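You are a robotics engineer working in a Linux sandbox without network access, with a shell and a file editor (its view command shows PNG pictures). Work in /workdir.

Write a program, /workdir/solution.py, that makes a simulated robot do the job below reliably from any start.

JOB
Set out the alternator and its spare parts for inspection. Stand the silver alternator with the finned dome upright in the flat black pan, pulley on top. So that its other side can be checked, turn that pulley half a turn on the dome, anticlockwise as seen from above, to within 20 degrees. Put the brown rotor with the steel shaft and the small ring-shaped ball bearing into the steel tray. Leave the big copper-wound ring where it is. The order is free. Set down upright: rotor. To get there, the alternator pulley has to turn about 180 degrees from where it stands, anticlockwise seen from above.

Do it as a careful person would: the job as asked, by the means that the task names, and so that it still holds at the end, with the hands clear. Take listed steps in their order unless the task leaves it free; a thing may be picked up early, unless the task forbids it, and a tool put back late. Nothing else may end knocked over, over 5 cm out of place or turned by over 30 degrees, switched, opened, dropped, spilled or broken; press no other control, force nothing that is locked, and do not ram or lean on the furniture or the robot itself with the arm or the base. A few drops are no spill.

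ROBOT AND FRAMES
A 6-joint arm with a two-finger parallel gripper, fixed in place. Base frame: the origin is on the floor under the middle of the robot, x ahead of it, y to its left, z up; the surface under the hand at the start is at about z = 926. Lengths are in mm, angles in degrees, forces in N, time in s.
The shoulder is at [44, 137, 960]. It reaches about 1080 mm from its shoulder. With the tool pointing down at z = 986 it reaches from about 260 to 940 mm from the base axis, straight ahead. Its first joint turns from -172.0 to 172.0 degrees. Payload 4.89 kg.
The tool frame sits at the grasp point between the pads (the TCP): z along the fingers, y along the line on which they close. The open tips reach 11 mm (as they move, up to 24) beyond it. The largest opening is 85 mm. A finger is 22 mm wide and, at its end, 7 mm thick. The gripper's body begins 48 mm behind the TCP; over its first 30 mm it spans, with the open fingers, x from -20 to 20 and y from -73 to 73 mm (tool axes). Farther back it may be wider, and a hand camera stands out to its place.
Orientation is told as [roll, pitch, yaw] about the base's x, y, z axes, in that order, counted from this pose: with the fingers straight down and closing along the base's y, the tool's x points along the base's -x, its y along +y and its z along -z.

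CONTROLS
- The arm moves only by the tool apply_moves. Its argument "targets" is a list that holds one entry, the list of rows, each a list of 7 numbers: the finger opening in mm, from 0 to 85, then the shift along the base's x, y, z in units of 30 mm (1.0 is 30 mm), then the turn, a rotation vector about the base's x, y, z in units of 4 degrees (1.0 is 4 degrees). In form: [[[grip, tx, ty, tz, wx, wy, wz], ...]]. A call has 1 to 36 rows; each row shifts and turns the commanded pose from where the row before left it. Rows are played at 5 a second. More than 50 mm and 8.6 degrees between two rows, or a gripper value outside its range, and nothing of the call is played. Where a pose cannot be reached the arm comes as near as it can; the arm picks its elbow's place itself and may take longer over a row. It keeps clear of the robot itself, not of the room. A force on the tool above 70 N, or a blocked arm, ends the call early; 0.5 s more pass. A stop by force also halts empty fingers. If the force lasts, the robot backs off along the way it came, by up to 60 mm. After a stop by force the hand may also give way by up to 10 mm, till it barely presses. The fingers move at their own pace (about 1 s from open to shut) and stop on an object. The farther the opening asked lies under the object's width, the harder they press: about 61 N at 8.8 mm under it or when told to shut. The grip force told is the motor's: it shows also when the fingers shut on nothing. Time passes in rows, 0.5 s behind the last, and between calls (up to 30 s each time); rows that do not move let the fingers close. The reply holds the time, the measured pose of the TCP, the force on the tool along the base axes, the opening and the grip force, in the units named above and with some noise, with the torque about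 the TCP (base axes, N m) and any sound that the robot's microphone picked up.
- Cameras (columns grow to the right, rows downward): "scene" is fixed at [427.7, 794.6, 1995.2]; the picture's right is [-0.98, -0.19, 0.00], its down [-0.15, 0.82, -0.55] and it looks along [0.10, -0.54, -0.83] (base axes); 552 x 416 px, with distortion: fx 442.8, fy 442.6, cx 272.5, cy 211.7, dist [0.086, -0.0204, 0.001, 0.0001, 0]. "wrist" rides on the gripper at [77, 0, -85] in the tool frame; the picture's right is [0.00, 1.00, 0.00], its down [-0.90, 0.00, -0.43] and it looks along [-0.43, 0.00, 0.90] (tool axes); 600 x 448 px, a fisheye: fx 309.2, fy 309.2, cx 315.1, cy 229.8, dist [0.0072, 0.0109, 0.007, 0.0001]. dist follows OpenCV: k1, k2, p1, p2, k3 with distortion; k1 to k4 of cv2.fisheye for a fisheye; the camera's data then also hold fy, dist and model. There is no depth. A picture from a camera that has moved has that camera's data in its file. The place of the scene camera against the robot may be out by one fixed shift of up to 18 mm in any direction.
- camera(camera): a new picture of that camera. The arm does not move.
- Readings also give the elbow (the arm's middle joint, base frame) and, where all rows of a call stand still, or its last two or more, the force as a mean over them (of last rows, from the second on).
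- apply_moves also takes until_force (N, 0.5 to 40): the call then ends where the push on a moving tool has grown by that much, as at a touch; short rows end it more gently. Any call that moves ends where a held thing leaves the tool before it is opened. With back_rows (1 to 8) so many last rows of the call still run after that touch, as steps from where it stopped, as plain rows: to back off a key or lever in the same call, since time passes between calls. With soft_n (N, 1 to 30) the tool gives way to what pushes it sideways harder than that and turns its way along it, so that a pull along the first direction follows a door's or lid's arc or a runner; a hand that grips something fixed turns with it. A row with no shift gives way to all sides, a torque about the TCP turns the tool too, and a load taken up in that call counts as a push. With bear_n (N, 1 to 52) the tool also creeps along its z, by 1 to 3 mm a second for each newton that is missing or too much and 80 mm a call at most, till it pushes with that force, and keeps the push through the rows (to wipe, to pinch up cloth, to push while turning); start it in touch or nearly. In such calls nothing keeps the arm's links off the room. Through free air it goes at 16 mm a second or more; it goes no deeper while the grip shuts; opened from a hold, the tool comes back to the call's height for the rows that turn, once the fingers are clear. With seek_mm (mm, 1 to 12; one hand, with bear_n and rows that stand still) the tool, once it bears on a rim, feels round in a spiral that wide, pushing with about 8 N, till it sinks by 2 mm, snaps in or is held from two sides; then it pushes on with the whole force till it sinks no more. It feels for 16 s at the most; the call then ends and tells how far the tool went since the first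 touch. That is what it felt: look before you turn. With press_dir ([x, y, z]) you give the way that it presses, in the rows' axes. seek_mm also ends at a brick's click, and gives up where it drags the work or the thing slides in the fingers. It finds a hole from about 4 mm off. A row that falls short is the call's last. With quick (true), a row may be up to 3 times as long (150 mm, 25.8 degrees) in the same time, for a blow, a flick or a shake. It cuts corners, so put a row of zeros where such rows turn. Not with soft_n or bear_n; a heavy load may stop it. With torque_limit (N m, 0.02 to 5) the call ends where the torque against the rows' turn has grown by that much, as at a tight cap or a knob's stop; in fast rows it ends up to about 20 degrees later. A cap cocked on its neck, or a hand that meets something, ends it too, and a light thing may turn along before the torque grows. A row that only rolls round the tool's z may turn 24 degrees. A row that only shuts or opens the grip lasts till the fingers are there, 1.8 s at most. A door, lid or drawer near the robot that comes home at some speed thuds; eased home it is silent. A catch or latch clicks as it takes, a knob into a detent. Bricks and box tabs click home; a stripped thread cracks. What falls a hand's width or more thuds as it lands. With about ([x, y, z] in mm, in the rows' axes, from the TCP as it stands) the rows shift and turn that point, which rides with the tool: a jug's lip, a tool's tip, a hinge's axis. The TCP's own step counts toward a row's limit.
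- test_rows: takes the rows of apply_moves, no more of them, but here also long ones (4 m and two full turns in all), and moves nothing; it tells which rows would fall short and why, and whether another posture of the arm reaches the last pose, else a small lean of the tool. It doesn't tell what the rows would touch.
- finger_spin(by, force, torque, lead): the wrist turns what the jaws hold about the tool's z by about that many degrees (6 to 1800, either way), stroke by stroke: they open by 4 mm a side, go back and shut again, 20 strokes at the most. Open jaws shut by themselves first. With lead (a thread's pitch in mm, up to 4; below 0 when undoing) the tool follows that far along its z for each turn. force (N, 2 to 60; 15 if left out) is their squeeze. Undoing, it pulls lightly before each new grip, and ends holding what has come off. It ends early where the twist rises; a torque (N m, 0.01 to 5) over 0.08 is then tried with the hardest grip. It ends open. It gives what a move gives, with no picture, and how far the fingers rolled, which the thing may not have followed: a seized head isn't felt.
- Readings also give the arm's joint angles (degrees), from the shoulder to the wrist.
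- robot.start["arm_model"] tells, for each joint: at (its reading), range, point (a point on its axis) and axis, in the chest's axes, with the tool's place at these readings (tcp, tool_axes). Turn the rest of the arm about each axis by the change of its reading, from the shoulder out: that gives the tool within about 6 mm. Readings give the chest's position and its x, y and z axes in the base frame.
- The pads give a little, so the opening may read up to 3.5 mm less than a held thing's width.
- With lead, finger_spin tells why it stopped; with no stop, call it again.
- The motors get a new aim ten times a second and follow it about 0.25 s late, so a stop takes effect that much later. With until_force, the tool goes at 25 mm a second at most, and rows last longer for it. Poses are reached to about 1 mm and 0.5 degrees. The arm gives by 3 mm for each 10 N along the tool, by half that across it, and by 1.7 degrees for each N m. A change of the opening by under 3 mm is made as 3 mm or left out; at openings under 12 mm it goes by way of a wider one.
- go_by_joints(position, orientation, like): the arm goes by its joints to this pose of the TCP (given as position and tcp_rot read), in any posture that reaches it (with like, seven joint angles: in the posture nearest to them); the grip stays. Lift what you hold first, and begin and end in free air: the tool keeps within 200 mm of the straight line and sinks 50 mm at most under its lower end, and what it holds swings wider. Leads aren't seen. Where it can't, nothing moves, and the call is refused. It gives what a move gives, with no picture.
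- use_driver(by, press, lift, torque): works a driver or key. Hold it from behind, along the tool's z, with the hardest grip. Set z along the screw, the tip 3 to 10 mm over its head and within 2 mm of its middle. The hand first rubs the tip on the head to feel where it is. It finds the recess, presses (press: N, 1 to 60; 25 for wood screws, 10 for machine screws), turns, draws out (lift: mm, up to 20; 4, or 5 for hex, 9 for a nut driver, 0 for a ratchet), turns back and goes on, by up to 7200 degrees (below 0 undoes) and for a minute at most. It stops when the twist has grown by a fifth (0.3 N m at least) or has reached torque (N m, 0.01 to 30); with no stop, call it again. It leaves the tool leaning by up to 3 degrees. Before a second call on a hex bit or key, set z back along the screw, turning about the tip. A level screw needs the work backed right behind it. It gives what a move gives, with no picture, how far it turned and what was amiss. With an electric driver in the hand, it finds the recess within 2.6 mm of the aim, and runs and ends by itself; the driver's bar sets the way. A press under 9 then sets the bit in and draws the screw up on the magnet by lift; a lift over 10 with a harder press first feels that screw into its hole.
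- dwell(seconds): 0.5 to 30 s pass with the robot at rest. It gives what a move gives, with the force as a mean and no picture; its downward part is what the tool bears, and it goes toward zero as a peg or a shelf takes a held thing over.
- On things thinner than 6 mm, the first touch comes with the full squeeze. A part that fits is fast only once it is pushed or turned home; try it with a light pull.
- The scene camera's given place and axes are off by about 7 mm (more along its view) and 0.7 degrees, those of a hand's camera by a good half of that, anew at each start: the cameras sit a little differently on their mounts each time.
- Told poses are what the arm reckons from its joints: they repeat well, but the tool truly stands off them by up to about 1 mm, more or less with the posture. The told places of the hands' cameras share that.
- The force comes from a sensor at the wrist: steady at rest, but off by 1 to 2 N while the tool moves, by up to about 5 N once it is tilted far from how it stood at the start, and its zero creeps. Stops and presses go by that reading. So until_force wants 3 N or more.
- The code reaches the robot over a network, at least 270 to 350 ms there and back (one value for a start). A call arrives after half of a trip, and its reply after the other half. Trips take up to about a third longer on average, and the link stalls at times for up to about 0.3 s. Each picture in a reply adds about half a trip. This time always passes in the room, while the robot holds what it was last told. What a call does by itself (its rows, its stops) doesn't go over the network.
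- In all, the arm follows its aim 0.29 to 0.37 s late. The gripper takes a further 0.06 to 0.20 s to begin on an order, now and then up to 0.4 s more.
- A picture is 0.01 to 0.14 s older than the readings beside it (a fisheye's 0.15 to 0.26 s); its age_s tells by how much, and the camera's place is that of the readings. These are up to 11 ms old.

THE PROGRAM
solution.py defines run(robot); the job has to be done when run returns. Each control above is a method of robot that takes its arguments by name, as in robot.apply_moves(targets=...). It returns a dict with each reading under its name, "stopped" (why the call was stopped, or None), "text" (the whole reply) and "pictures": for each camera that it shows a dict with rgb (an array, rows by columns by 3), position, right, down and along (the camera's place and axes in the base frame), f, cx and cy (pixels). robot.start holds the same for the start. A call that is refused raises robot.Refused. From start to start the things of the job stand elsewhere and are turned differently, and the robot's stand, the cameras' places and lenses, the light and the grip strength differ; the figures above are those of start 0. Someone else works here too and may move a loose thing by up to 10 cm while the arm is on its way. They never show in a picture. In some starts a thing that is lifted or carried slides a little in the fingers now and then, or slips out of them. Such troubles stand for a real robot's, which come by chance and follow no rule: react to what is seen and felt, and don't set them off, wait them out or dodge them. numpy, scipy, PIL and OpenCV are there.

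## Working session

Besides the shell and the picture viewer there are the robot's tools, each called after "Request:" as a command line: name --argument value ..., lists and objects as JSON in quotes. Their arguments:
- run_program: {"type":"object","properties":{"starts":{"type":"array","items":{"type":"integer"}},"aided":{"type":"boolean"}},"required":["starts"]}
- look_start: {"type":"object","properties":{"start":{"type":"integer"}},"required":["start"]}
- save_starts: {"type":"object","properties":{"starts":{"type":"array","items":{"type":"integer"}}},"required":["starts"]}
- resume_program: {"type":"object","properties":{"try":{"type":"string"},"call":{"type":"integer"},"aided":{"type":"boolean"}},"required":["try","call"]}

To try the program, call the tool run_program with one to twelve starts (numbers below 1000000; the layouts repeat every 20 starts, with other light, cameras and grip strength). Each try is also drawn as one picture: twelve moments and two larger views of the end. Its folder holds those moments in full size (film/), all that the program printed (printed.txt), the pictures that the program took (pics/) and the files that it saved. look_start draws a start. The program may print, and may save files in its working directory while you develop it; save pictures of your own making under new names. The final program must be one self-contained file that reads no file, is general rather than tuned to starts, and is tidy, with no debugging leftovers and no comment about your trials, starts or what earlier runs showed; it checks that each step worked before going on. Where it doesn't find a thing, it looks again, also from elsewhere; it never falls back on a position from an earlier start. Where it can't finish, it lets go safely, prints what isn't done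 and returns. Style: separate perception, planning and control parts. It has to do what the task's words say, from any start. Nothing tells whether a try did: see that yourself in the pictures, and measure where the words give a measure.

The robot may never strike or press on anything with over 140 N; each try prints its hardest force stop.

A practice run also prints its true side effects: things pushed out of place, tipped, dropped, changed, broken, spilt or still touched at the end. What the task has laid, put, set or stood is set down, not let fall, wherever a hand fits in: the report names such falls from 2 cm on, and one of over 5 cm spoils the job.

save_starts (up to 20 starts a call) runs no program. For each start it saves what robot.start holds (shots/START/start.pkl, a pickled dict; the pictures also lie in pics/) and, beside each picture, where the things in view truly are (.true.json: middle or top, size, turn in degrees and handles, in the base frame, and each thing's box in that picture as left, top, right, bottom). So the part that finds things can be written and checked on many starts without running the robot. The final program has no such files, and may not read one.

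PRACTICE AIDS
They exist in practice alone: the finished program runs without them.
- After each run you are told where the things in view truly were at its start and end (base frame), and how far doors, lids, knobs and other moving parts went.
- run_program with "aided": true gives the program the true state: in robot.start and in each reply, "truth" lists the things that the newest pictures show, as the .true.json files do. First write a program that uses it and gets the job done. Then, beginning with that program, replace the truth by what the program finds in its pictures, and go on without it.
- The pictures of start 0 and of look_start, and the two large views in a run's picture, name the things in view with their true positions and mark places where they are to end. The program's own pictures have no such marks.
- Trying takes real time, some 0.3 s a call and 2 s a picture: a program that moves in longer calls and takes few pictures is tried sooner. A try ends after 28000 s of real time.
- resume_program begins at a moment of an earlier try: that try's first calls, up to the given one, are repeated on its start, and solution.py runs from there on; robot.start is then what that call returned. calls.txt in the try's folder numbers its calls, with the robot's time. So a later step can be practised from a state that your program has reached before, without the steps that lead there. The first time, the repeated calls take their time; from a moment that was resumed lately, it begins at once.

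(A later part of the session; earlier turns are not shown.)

```bash
cd /workdir && cat dev/p3_control.py dev/p4_job.py dev/dbg.py dev/dbgrun.py dev/build.sh
```

```text
# ======================================================================================
# Control
# ======================================================================================

ROWS_PER_SECOND = 5
MAX_ROWS = 36
SHIFT_UNIT = 30.0
TURN_UNIT = 4.0
FINGERS_DOWN = np.diag([-1.0, 1.0, -1.0])


class Arm:
    """Plays tool paths as rows and keeps track of the commanded and the measured pose."""

    def __init__(self, robot):
        self.robot = robot
        self.opening = FULL_OPENING
        self._read(robot.start)
        self.aim = self.pose

    def _read(self, reply):
        turn = Rotation.from_euler("xyz", reply["tcp_rot"], degrees=True)
        self.pose = Pose(np.array(reply["position"], float), turn.as_matrix() @ FINGERS_DOWN)
        self.joints = np.delete(np.array(reply["joint angles"], float), 2)
        self.force = np.array(reply.get("mean force", reply["contact_force"]), float)
        self.width = reply["width"]
        self.stopped = reply["stopped"]

    def _play(self, steps, **limits):
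        rows = [[float(self.opening)] + [float(value) for value in step] for step in steps]
        self._read(self.robot.apply_moves(targets=[rows], **limits))

    def follow(self, path, speed=230.0, spin=40.0, **limits):
        """Runs through an array of poses with eased ends. Tells whether it got to the last."""
        points = np.vstack([self.aim.position, path.position])
        turns = Rotation.from_matrix(np.concatenate([[self.aim.axes], path.axes]))
        seconds = np.maximum(length(np.diff(points, axis=0)) / speed,
                             np.degrees((turns[1:] * turns[:-1].inv()).magnitude()) / spin)
        clock = np.concatenate([[0], np.cumsum(seconds * ROWS_PER_SECOND + 1e-6)])
        ramp = 1 if "until_force" in limits else 4
        calls = int(np.ceil(clock[-1] / (MAX_ROWS - ramp - 2)))
        span = clock[-1] / calls
        count = int(np.ceil(span)) + ramp - 1
        pace = np.minimum(np.minimum(np.arange(count), np.arange(count)[::-1]) + 1, ramp)
        for call in range(calls):
            ticks = span * (call + np.concatenate([[0], np.cumsum(pace)]) / pace.sum())
            ticks = np.minimum(ticks, clock[-1])
            way = np.stack([np.interp(ticks, clock, column) for column in points.T], -1)
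            facing = Slerp(clock, turns)(ticks)
            spins = (facing[1:] * facing[:-1].inv()).as_rotvec(degrees=True)
            self._play(np.hstack([np.diff(way, axis=0) / SHIFT_UNIT, spins / TURN_UNIT]), **limits)
            self.aim = Pose(way[-1], facing[-1].as_matrix())
            twist = Rotation.from_matrix(self.pose.axes @ self.aim.axes.T).magnitude()
            if self.stopped or length(self.pose.position - way[-1]) > 10 or np.degrees(twist) > 5:
                self.aim = self.pose
                return False
        return True

    def move(self, pose, **options):
        """Goes to a pose in a straight line."""
        return self.follow(Pose(pose.position[None], pose.axes[None]), **options)

    def set_fingers(self, opening):
        self.opening = opening
        self.settle()

    def settle(self):
        """Stands still for a moment, which also gives a mean reading of the force."""
        self._play(np.zeros((3, 6)))


# ======================================================================================
# The job
# ======================================================================================

PULLEY_TURN = 180.0
PULLEY_TOLERANCE = 6.0
MOVED_REACH = 150.0         # how far from its last known place a thing is looked for
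ATTEMPTS = 7
# For each thing: the height that the camera aims at, and from how far.
VIEWS = {"stator": (30, 400), "pan": (30, 430), "tray": (40, 330),
         "alternator": (PULLEY_TOP, 210), "rotor": (45, 280), "bearing": (13, 260)}


class Job:
    def __init__(self, robot):
        self.robot = robot
        self.arm = Arm(robot)
        self.bench = Bench()
        self.kinematics = Kinematics(robot.start)
        self.planner = Planner(self.kinematics, self.bench)
        self.mounts = []            # measured places of the hand camera in the tool frame
        self.leads = {name: [] for name in LOOKS}
        self.held = None
        self.nut_at_start = None
        self.pulley_turn = 0.0

    # ---------------------------------------------------------------- moving about

    def travel(self, pose):
        for _ in range(2):
            if self.arm.follow(self.planner.transit(self.arm.joints, pose, FULL_OPENING)):
                return
            if self.arm.stopped:
                break
        raise Setback(f"the arm did not get there ({self.arm.stopped or 'it fell short'})")

    def withdraw(self, opening=FULL_OPENING):
        """Lets go, backs away along the fingers and opens them fully."""
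        self.arm.set_fingers(opening)
        self.held = None
        self.arm.move(backed_off(self.arm.pose, STANDOFF), speed=100)
        self.arm.opening = FULL_OPENING

    # ---------------------------------------------------------------- looking

    def photograph(self):
        """A picture of the hand camera, from its measured mount and with the gripper left out."""
        data = self.robot.camera(camera="wrist")["pictures"]["wrist"]
        pose, width = self.arm.pose, self.arm.width
        if len(self.mounts) < 3 and width > FULL_OPENING - 2:
            mount = measure_mount(data, pose, width)
            if mount is not None:
                self.mounts.append(mount)
        mount = np.median(self.mounts, 0) if self.mounts else CAMERA_IN_TOOL
        picture = Picture(data, pose.position + pose.axes @ mount - data["position"])
        for part in hand_parts(width):
            picture.hide(pose.position + part @ pose.axes.T, margin=3)
        return picture

    def look_at(self, xy, height, distance, avoid=()):
        target = at_height(xy, self.bench.height + height)
        self.travel(self.planner.view(self.arm.joints, target, distance, avoid))
        self.arm.settle()
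        return self.photograph()

    def gather_leads(self, picture, names, centre, reach):
        """Notes where the named things may be, going by one picture."""
        for name in names:
            found = spot_candidates(picture, name, self.bench, centre, reach)
            self.leads[name] += [lead for lead in found if lead.score > 0.04]
            self.leads[name].sort(key=lambda lead: -lead.score)
            if found and found[0].score > 0.15:
                for part in placed_parts(name, found[0].place, self.bench.height):
                    picture.hide(part)

    def study(self, picture, subject):
        """Updates the bench from a picture of the hand camera; tells if the subject was found."""
        bench, found = self.bench, False
        for name in (name for name in LOOKS if name in bench.places):
            known = bench.places[name]
            height, distance = VIEWS[name]
            middle = at_height(known.xy, bench.height + height)
            sight = middle - picture.position
            rim = middle + at_height(circle(LOOKS[name].ring[1]), 0.0)
            in_view = (length(sight) < min(distance + 200, -1.4 * sight[2])
                       and np.isfinite(picture.sample("red", rim)).all())
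            place = measure(picture, name, bench, known, MOVED_REACH) if in_view or name == subject else None
            if place and (name == subject or name == "stator" or length(place.xy - known.xy) > 12):
                bench.places[name] = place
            if place and name == subject:
                found = True
                if name == "alternator" and length(sight[:2]) < -0.7 * sight[2]:
                    self.note_nut(measure_nut(picture, place, bench.foot(name)))
            if name not in CONTAINERS:
                self.hide(picture, name)
        for name in CONTAINERS:
            self.hide(picture, name)
        below, reach = picture.position[:2], 0.7 * (picture.position[2] - bench.height)
        if subject:
            below = bench.places[subject].xy
        old = bench.clutter
        if len(old):
            unseen = np.isnan(picture.sample("red", at_height(old, bench.height + 20)))
            old = old[unseen | (length(old - below) >= reach)]
        bench.clutter = np.vstack([old, find_clutter(picture, bench, below, reach)])
        return found

    def hide(self, picture, name):
        if name in self.bench.places:
            for part in solid_parts(name, self.bench.places[name], self.bench.foot(name)):
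                picture.hide(part, margin=5)

    def note_nut(self, angle):
        """Corrects the reckoned turn of the pulley by the measured angle of its nut."""
        if self.nut_at_start is None:
            self.nut_at_start = angle - self.pulley_turn
        self.pulley_turn += wrap(angle - self.nut_at_start - self.pulley_turn, 60)

    def inspect(self, name, avoid=()):
        """Looks at where a thing is thought to be; tells if it was found there."""
        return self.study(self.look_at(self.bench.places[name].xy, *VIEWS[name], avoid), name)

    def follow_leads(self, name, least_score):
        known = self.bench.places.get(name)
        for _ in range(3):
            leads = self.leads[name]
            if not leads or leads[0].score < least_score:
                break
            self.bench.places[name] = place = leads[0].place
            self.leads[name] = [lead for lead in leads if length(lead.place.xy - place.xy) > 50]
            with suppress(Setback):
                if self.inspect(name):
                    return True
            del self.bench.places[name]
        if known:
            self.bench.places[name] = known
        return False

    def search(self, name):
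        """Looks for a lost thing with both cameras, from all over the bench."""
        base = self.kinematics.base[:2]
        scene = Picture(self.robot.camera(camera="scene")["pictures"]["scene"])
        self.gather_leads(scene, LOOKS, base, 1250)
        last = self.bench.places[name].xy if name in self.bench.places else self.arm.pose.position[:2]
        spots = last + square_grid(1500, 250).reshape(-1, 2)
        spots = spots[(self.bench.inset(spots) > 0) & (abs(length(spots - base) - 720) < 420)]
        for spot in spots[np.argsort(length(spots - last))][:16]:
            if self.follow_leads(name, 0.2):
                return
            with suppress(Setback):
                picture = self.look_at(spot, 0, 450)
                self.gather_leads(picture, [name], spot, 450)
                if name in DESTINATION:
                    self.hide(picture, "stator")
                    place = measure(picture, name, self.bench, Place(spot, 0.0), 300)
                    self.leads[name] = [Sighting(place, 1.0)] * bool(place) + self.leads[name]
        if not self.follow_leads(name, 0.0):
            raise Setback(f"the {name} was not found")

    def locate(self, name):
        """Measures a thing from straight above, searching for it if it has gone."""
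        for _ in range(3):
            before = self.bench.places.get(name)
            if not (before and (self.inspect(name)
                                or self.inspect(name, [bearing_of(self.arm.pose.axes[:, 0])]))):
                self.search(name)
            if before and length(self.bench.places[name].xy - before.xy) < 50:
                return

    def feel_bench(self):
        """Finds the bench's height by touching a bare spot with the closed fingertips."""
        bench, arm = self.bench, self.arm
        known = [place.xy for place in bench.places.values()] or [arm.pose.position[:2]]
        middle = bench.places["stator"].xy if "stator" in bench.places else np.median(known, 0)
        for centre in [middle] + known:
            with suppress(Setback):
                picture = self.look_at(centre, 0, 430)
                spots = find_bare_spots(picture, bench, centre, 350)
                self.gather_leads(picture, LOOKS, centre, 450)
                heading = bearing_of(arm.pose.axes[:, 0])
                spot, turn = combinations(np.arange(0, len(spots), 7), (0, -40, 40))
                above = Pose(at_height(spots[spot], bench.height + 60), tool_axes(heading + turn, 0))
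                joints = self.kinematics.joints(above)
                usable = (self.kinematics.allows(joints) & self.kinematics.reaches(raised(above, 60))
                          & (self.planner.clearance(joints, 0) > 35))
                if not usable.any():
                    continue
                best = np.where(usable, length(joints - arm.joints), np.inf).argmin()
                above = Pose(above.position[best], above.axes[best])
                arm.opening = 0
                self.travel(raised(above, 40))
                arm.move(raised(above, -65), speed=22, until_force=5)
                touched = arm.stopped
                arm.settle()
                height = arm.pose.position[2] - tip_reach(0)
                arm.move(raised(above, 60), speed=120)
                arm.opening = FULL_OPENING
                if touched and abs(height - NOMINAL_BENCH) < 25:
                    bench.height = height
                    return
        raise Setback("the bench top was not found")

    def survey(self):
        """Finds the bench and, roughly, the things on it."""
        base = self.kinematics.base[:2]
        scene = Picture(self.robot.start["pictures"]["scene"])
        self.bench.corners = find_bench(scene, self.bench.height, base, 1400)
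        self.gather_leads(scene, LOOKS, base, 1250)
        self.bench.places = {name: leads[0].place for name, leads in self.leads.items() if leads}
        self.feel_bench()
        self.bench.places = {name: leads.pop(0).place for name, leads in self.leads.items() if leads}
        for name in ("stator", "bearing", "rotor", "alternator", "pan"):
            try:
                self.locate(name)
            except Setback as setback:
                print(f"Survey: {setback}.")

    # ---------------------------------------------------------------- handling

    def take_hold(self, name, grasp, squeeze, above=0.0):
        """Closes the fingers on a thing after a last look at it. Returns the grasp as made."""
        arm, grip = self.arm, GRIPS[name]
        known, foot = self.bench.places[name], self.bench.foot(name) + above
        self.travel(backed_off(self.planner.grasp_pose(name, grasp, foot), STANDOFF))
        arm.settle()
        picture = self.photograph()
        self.hide(picture, "stator")
        seen = measure(picture, name, self.bench, known, 60)
        if grasp.lean > -12 or seen:
            if (not seen or length(seen.xy - known.xy) > 8
                    or name == "rotor" and abs(wrap(seen.yaw - known.yaw, 180)) > 8):
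                raise Setback(f"the {name} is not where it was measured")
            if grasp.lean >= 0:
                grasp = grasp._replace(xy=(known.xy + seen.xy) / 2)
        arm.opening = grip.opening
        if not arm.move(self.planner.grasp_pose(name, grasp, foot), speed=25, until_force=10):
            self.withdraw(grip.opening)
            raise Setback(f"the fingers met something on the way to the {name}")
        arm.set_fingers(max(grip.width - squeeze, 0))
        if not -4 < arm.width - grip.width < 8:
            width = arm.width
            self.withdraw(grip.opening)
            raise Setback(f"the fingers closed to {width:.0f} mm, which is not the {name}")
        return grasp

    def check_hold(self, name, unloaded):
        grip = GRIPS[name]
        load = unloaded[2] - self.arm.force[2]
        if self.arm.width < grip.width - 8 or grip.weight and load < 0.4 * grip.weight:
            raise Setback(f"the {name} does not hang freely in the fingers")

    def set_down(self):
        """Lowers the held thing until it stands and lets go of it."""
        arm, grip = self.arm, GRIPS[self.held]
        if arm.width > grip.width - 15:
            arm.move(raised(arm.aim, -(arm.aim.position[2] - self.bench.height)), speed=20,
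                     until_force=grip.touch)
        self.withdraw(grip.opening)

    def put_away(self, name):
        """Takes a thing to its container and checks that it is in there."""
        arm, bench, planner, grip = self.arm, self.bench, self.planner, GRIPS[name]
        container = DESTINATION[name]
        self.locate(container)
        self.locate(name)
        if bench.is_home(name):
            return
        grasp, _ = planner.transfer(name, arm.joints)
        if grasp is None:
            raise Setback(f"no grasp of the {name} is within reach")
        planner.carry(name, grasp, planner.drop(name, grasp)[0])
        unloaded = arm.force
        grasp = self.take_hold(name, grasp, squeeze=grip.width)
        self.held = name
        arm.move(raised(arm.aim, 10), speed=25)
        arm.settle()
        self.check_hold(name, unloaded)
        drop, _ = planner.drop(name, grasp)
        arrived = arm.follow(planner.carry(name, grasp, drop), speed=grip.speed, spin=grip.speed / 5)
        self.check_hold(name, unloaded)
        if not arrived:
            raise Setback(f"the {name} did not get to the {container}")
        self.photograph()
        self.set_down()
        bench.places[name] = Place(drop.xy, bench.places[name].yaw + drop.heading - grasp.heading)
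        self.locate(name)
        if not bench.is_home(name):
            raise Setback(f"the {name} is not in the {container}")

    def turn_pulley(self):
        """Turns the pulley stroke by stroke, checking its nut against the ears after each."""
        bench = self.bench
        if not bench.is_home("alternator"):
            raise Setback("the alternator is not in the pan")
        self.locate("alternator")
        for _ in range(8):
            rest = PULLEY_TURN - self.pulley_turn
            if abs(rest) < PULLEY_TOLERANCE:
                return
            before = bench.places["alternator"]
            stroke = self.planner.pulley_stroke(rest, self.arm.joints)
            grasp = self.take_hold("alternator", stroke._replace(heading=stroke.heading[0]), 7, above=2)
            path = self.planner.grasp_pose("alternator", stroke._replace(xy=grasp.xy),
                                           bench.foot("alternator") + 2)
            self.arm.follow(path, spin=30)
            halfway = stroke.heading.mean()
            reached = halfway + wrap(bearing_of(self.arm.pose.axes[:, 0]) - halfway)
            self.pulley_turn += reached - grasp.heading
            self.withdraw()
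            self.locate("alternator")
        raise Setback("the pulley does not follow the fingers")

    def run(self):
        self.survey()
        steps = self.planner.tray_order(self.arm.joints) + ["alternator", "pulley"]
        for _ in range(3):
            for step in list(steps):
                try:
                    self.turn_pulley() if step == "pulley" else self.put_away(step)
                    steps.remove(step)
                except Setback as setback:
                    print(f"{step}: {setback}.")
                    if self.held:
                        self.set_down()
        print("Not done:", steps, self.pulley_turn)


def run(robot):
    Job(robot).run()


# ---- development add-on
import sys, json, pickle, time, traceback
np.set_printoptions(precision=1, suppress=True, linewidth=200)
class Spy:
    def __init__(s, robot):
        s.r = robot; s.start = robot.start; s.Refused = robot.Refused; s.n = 0; s.T = {}; s.k = 0
        s.f = open('log.txt', 'w', buffering=1); s.note(robot.start)
        for c, p in robot.start['pictures'].items(): s.save(c, p)
    def log(s, *a): print(*a, file=s.f)
    def save(s, c, p):
        cv2.imwrite('v%03d_%s.png' % (s.n, c), p['rgb'][:, :, ::-1])
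        pickle.dump(dict(pic={k: v for k, v in p.items() if k != 'rgb'}, truth=dict(s.T), last=s.last), open('v%03d_%s.pkl' % (s.n, c), 'wb'))
    def note(s, d):
        if 'position' in d: s.last = {k: d[k] for k in ('position', 'tcp_rot', 'width', 'joint angles')}
        for t in d.get('truth', []):
            n = t['name']
            if n in ('drip pan', 'tray far', 'tray near') and 'top' not in t: continue
            o = s.T.get(n); s.T[n] = t
            key = lambda t: [*t.get('centre', t.get('top')), t.get('yaw', 0), t.get('tilt', 0), t.get('now', 0)]
            if o is None or np.abs(np.subtract(key(o), key(t))).max() > 1.01: s.log('      TRUE', n, key(t))
    def __getattr__(s, name):
        def call(**kw):
            d = getattr(s.r, name)(**kw); s.n += 1
            if 'position' in d:
                s.log(s.n, name[:5], len(kw.get('targets', [[]])[0]), {k: v for k, v in kw.items() if k != 'targets'} or '', 't', d['clock'], d['position'], d['tcp_rot'], 'F', d.get('mean force', d['contact_force']), 'T', d['wrist_torque'], 'w', d['width'], d['gripper_force'], (d['stopped'] or '')[:110], [l for l in d['text'].split('\n') if l.split(':')[0] not in KNOWN and not l.startswith('stopped')] or '')
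            else: s.log(s.n, name, kw if name == 'camera' else d['text'])
            s.note(d)
            for c, p in d.get('pictures', {}).items(): s.save(c, p)
            return d
        return call
KNOWN = ('clock', 'position', 'tcp_rot', 'contact_force', 'mean force', 'wrist_torque', 'width', 'gripper_force', 'joint angles', 'elbow', "joints allow a turn about the tool's z of", 'chest position', 'chest axes')
NAMES = {'alternator': 'alternator', 'rotor': 'alternator rotor', 'bearing': 'ball bearing', 'stator': 'stator winding', 'pan': 'drip pan', 'tray': 'tray far'}
def run(robot):
    spy = Spy(robot); job = Job(spy)
    import builtins
    globals()['print'] = lambda *a, **k: builtins.print(*a, **k) if 'file' in k else (builtins.print('PRINT', *a, file=spy.f), builtins.print(*a))
    def trace(obj, name, show):
        f = getattr(obj, name)
        def g(*a, **k):
            r = f(*a, **k); spy.log('   >>', name, show(a, r)); return r
        setattr(obj, name, g)
    def err(n):
        t = spy.T.get(NAMES[n]); p = job.bench.places[n]
        return (p.xy, round(float(p.yaw), 1)) + (('ERR', p.xy - np.array(t.get('centre', t.get('top')))[:2]) if t else ())
    trace(job, 'study', lambda a, r: (a[1], r, a[1] and err(a[1]), len(job.bench.clutter), round(float(job.pulley_turn), 1)))
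    trace(job, 'feel_bench', lambda a, r: (job.bench.height, spy.T.get('alternator', {}).get('foot_top_z'), job.mounts))
    trace(job, 'search', lambda a, r: a)
    trace(job.planner, 'transfer', lambda a, r: (a[0], r, pickle.dump((vars(job.bench) | dict(places={k: tuple(v) for k, v in job.bench.places.items()}), job.arm.joints), open('b%03d.pkl' % spy.n, 'wb'))))
    trace(job.planner, 'carry', lambda a, r: (a[2], r.position[[0, 10, 20, 30, -1], 2]))
    try: job.run()
    except Exception: spy.log(traceback.format_exc()); raise
#!/bin/bash
# usage: build.sh out [addons...]
cd /workdir; out=$1; shift
cat dev/p0_common.py dev/p1_perception.py dev/p2_planning.py dev/p3_control.py $(ls dev/p4_job.py 2>/dev/null) "$@" > $out
```

```bash
cd /workdir && dev/build.sh solution.py dev/dbg.py dev/dbgrun.py && python -c "import solution" && ls runs | tail -5
```

```text
005_start107
005_start110
005_start112
005_start114
005_start117
```

Request:
run_program --starts '[1,3]' --aided true

```text
start 1: the program ran to its end; ended at 1226 s after 592 calls; force stops 0; side effects: none; picture: runs/008_start1/film.png
truly, at the start (base frame, mm): alternator middle [461.0, -856.0, 992.0], turned 166.0 degrees; drip pan top [228.0, -535.0, 932.0], turned -140.0 degrees; alternator pulley middle [461.0, -856.0, 1071.0], turned to -0.0 degrees (shut 0.0, open 360.0); alternator rotor middle [704.0, -670.0, 972.0], turned 43.0 degrees; tray far top [557.0, -211.0, 932.0], turned -52.0 degrees; ball bearing middle [843.0, -347.0, 934.0], turned -176.0 degrees
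truly, at the end (base frame, mm): alternator middle [461.0, -856.0, 992.0], turned 166.0 degrees; drip pan top [228.0, -535.0, 932.0], turned -140.0 degrees; alternator pulley middle [461.0, -856.0, 1071.0], turned to -0.0 degrees (shut 0.0, open 360.0); alternator rotor middle [704.0, -670.0, 972.0], turned 43.0 degrees; tray far top [557.0, -211.0, 932.0], turned -52.0 degrees; ball bearing middle [764.0, -393.0, 934.0], turned 163.0 degrees; drip pan middle [228.0, -535.0, 943.0], turned -140.0 degrees
truly, parts that move: alternator pulley turns from 0 (shut) to 360 (open) degrees: -0 at the start, -0 to -0 on the way, -0 at the end
Survey: the pan was not found.
bearing: the tray was not found.
rotor: the tray was not found.
alternator: the arm did not get there (it fell short).
pulley: the alternator is not in the pan.
bearing: the tray was not found.
rotor: the tray was not found.
alternator: the arm did not get there (it fell short).
pulley: the alternator is not in the pan.
bearing: the tray was not found.
rotor: the tray was not found.
alternator: the arm did not get there (it fell short).
pulley: the alternator is not in the pan.
Not done: ['bearing', 'rotor', 'alternator', 'pulley'] 0.0

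start 3: the program ran to its end; ended at 526 s after 255 calls; force stops 0; side effects: none; picture: runs/008_start3/film.png
truly, at the start (base frame, mm): alternator middle [399.0, -810.0, 992.0], turned 127.0 degrees; drip pan top [39.0, -664.0, 932.0], turned 35.0 degrees; alternator pulley middle [399.0, -810.0, 1072.0], turned to -0.0 degrees (shut 0.0, open 360.0); alternator rotor middle [589.0, -719.0, 973.0], turned -5.0 degrees; tray far top [423.0, -297.0, 932.0], turned -84.0 degrees; ball bearing middle [799.0, -496.0, 935.0], turned -108.0 degrees; steel parts tray middle [423.0, -297.0, 948.0], turned -84.0 degrees; drip pan middle [39.0, -664.0, 943.0], turned 35.0 degrees
truly, at the end (base frame, mm): alternator middle [33.0, -661.0, 996.0], turned 131.0 degrees; alternator pulley middle [33.0, -661.0, 1076.0], turned to 182.2 degrees (shut 0.0, open 360.0); alternator rotor middle [420.0, -295.0, 977.0], turned -54.0 degrees; ball bearing middle [431.0, -231.0, 939.0], turned -120.0 degrees; drip pan middle [39.0, -664.0, 943.0], turned 35.0 degrees; steel parts tray middle [423.0, -297.0, 948.0], turned -84.0 degrees
truly, parts that move: alternator pulley turns from 0 (shut) to 360 (open) degrees: -0 at the start, -0 to 182.2 on the way, 182.2 at the end
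bearing: the bearing does not hang freely in the fingers.
alternator: the alternator does not hang freely in the fingers.
pulley: the alternator is not in the pan.
bearing: the bearing was not found.
bearing: the bearing was not found.
Not done: ['bearing'] 182.35026032230633
```

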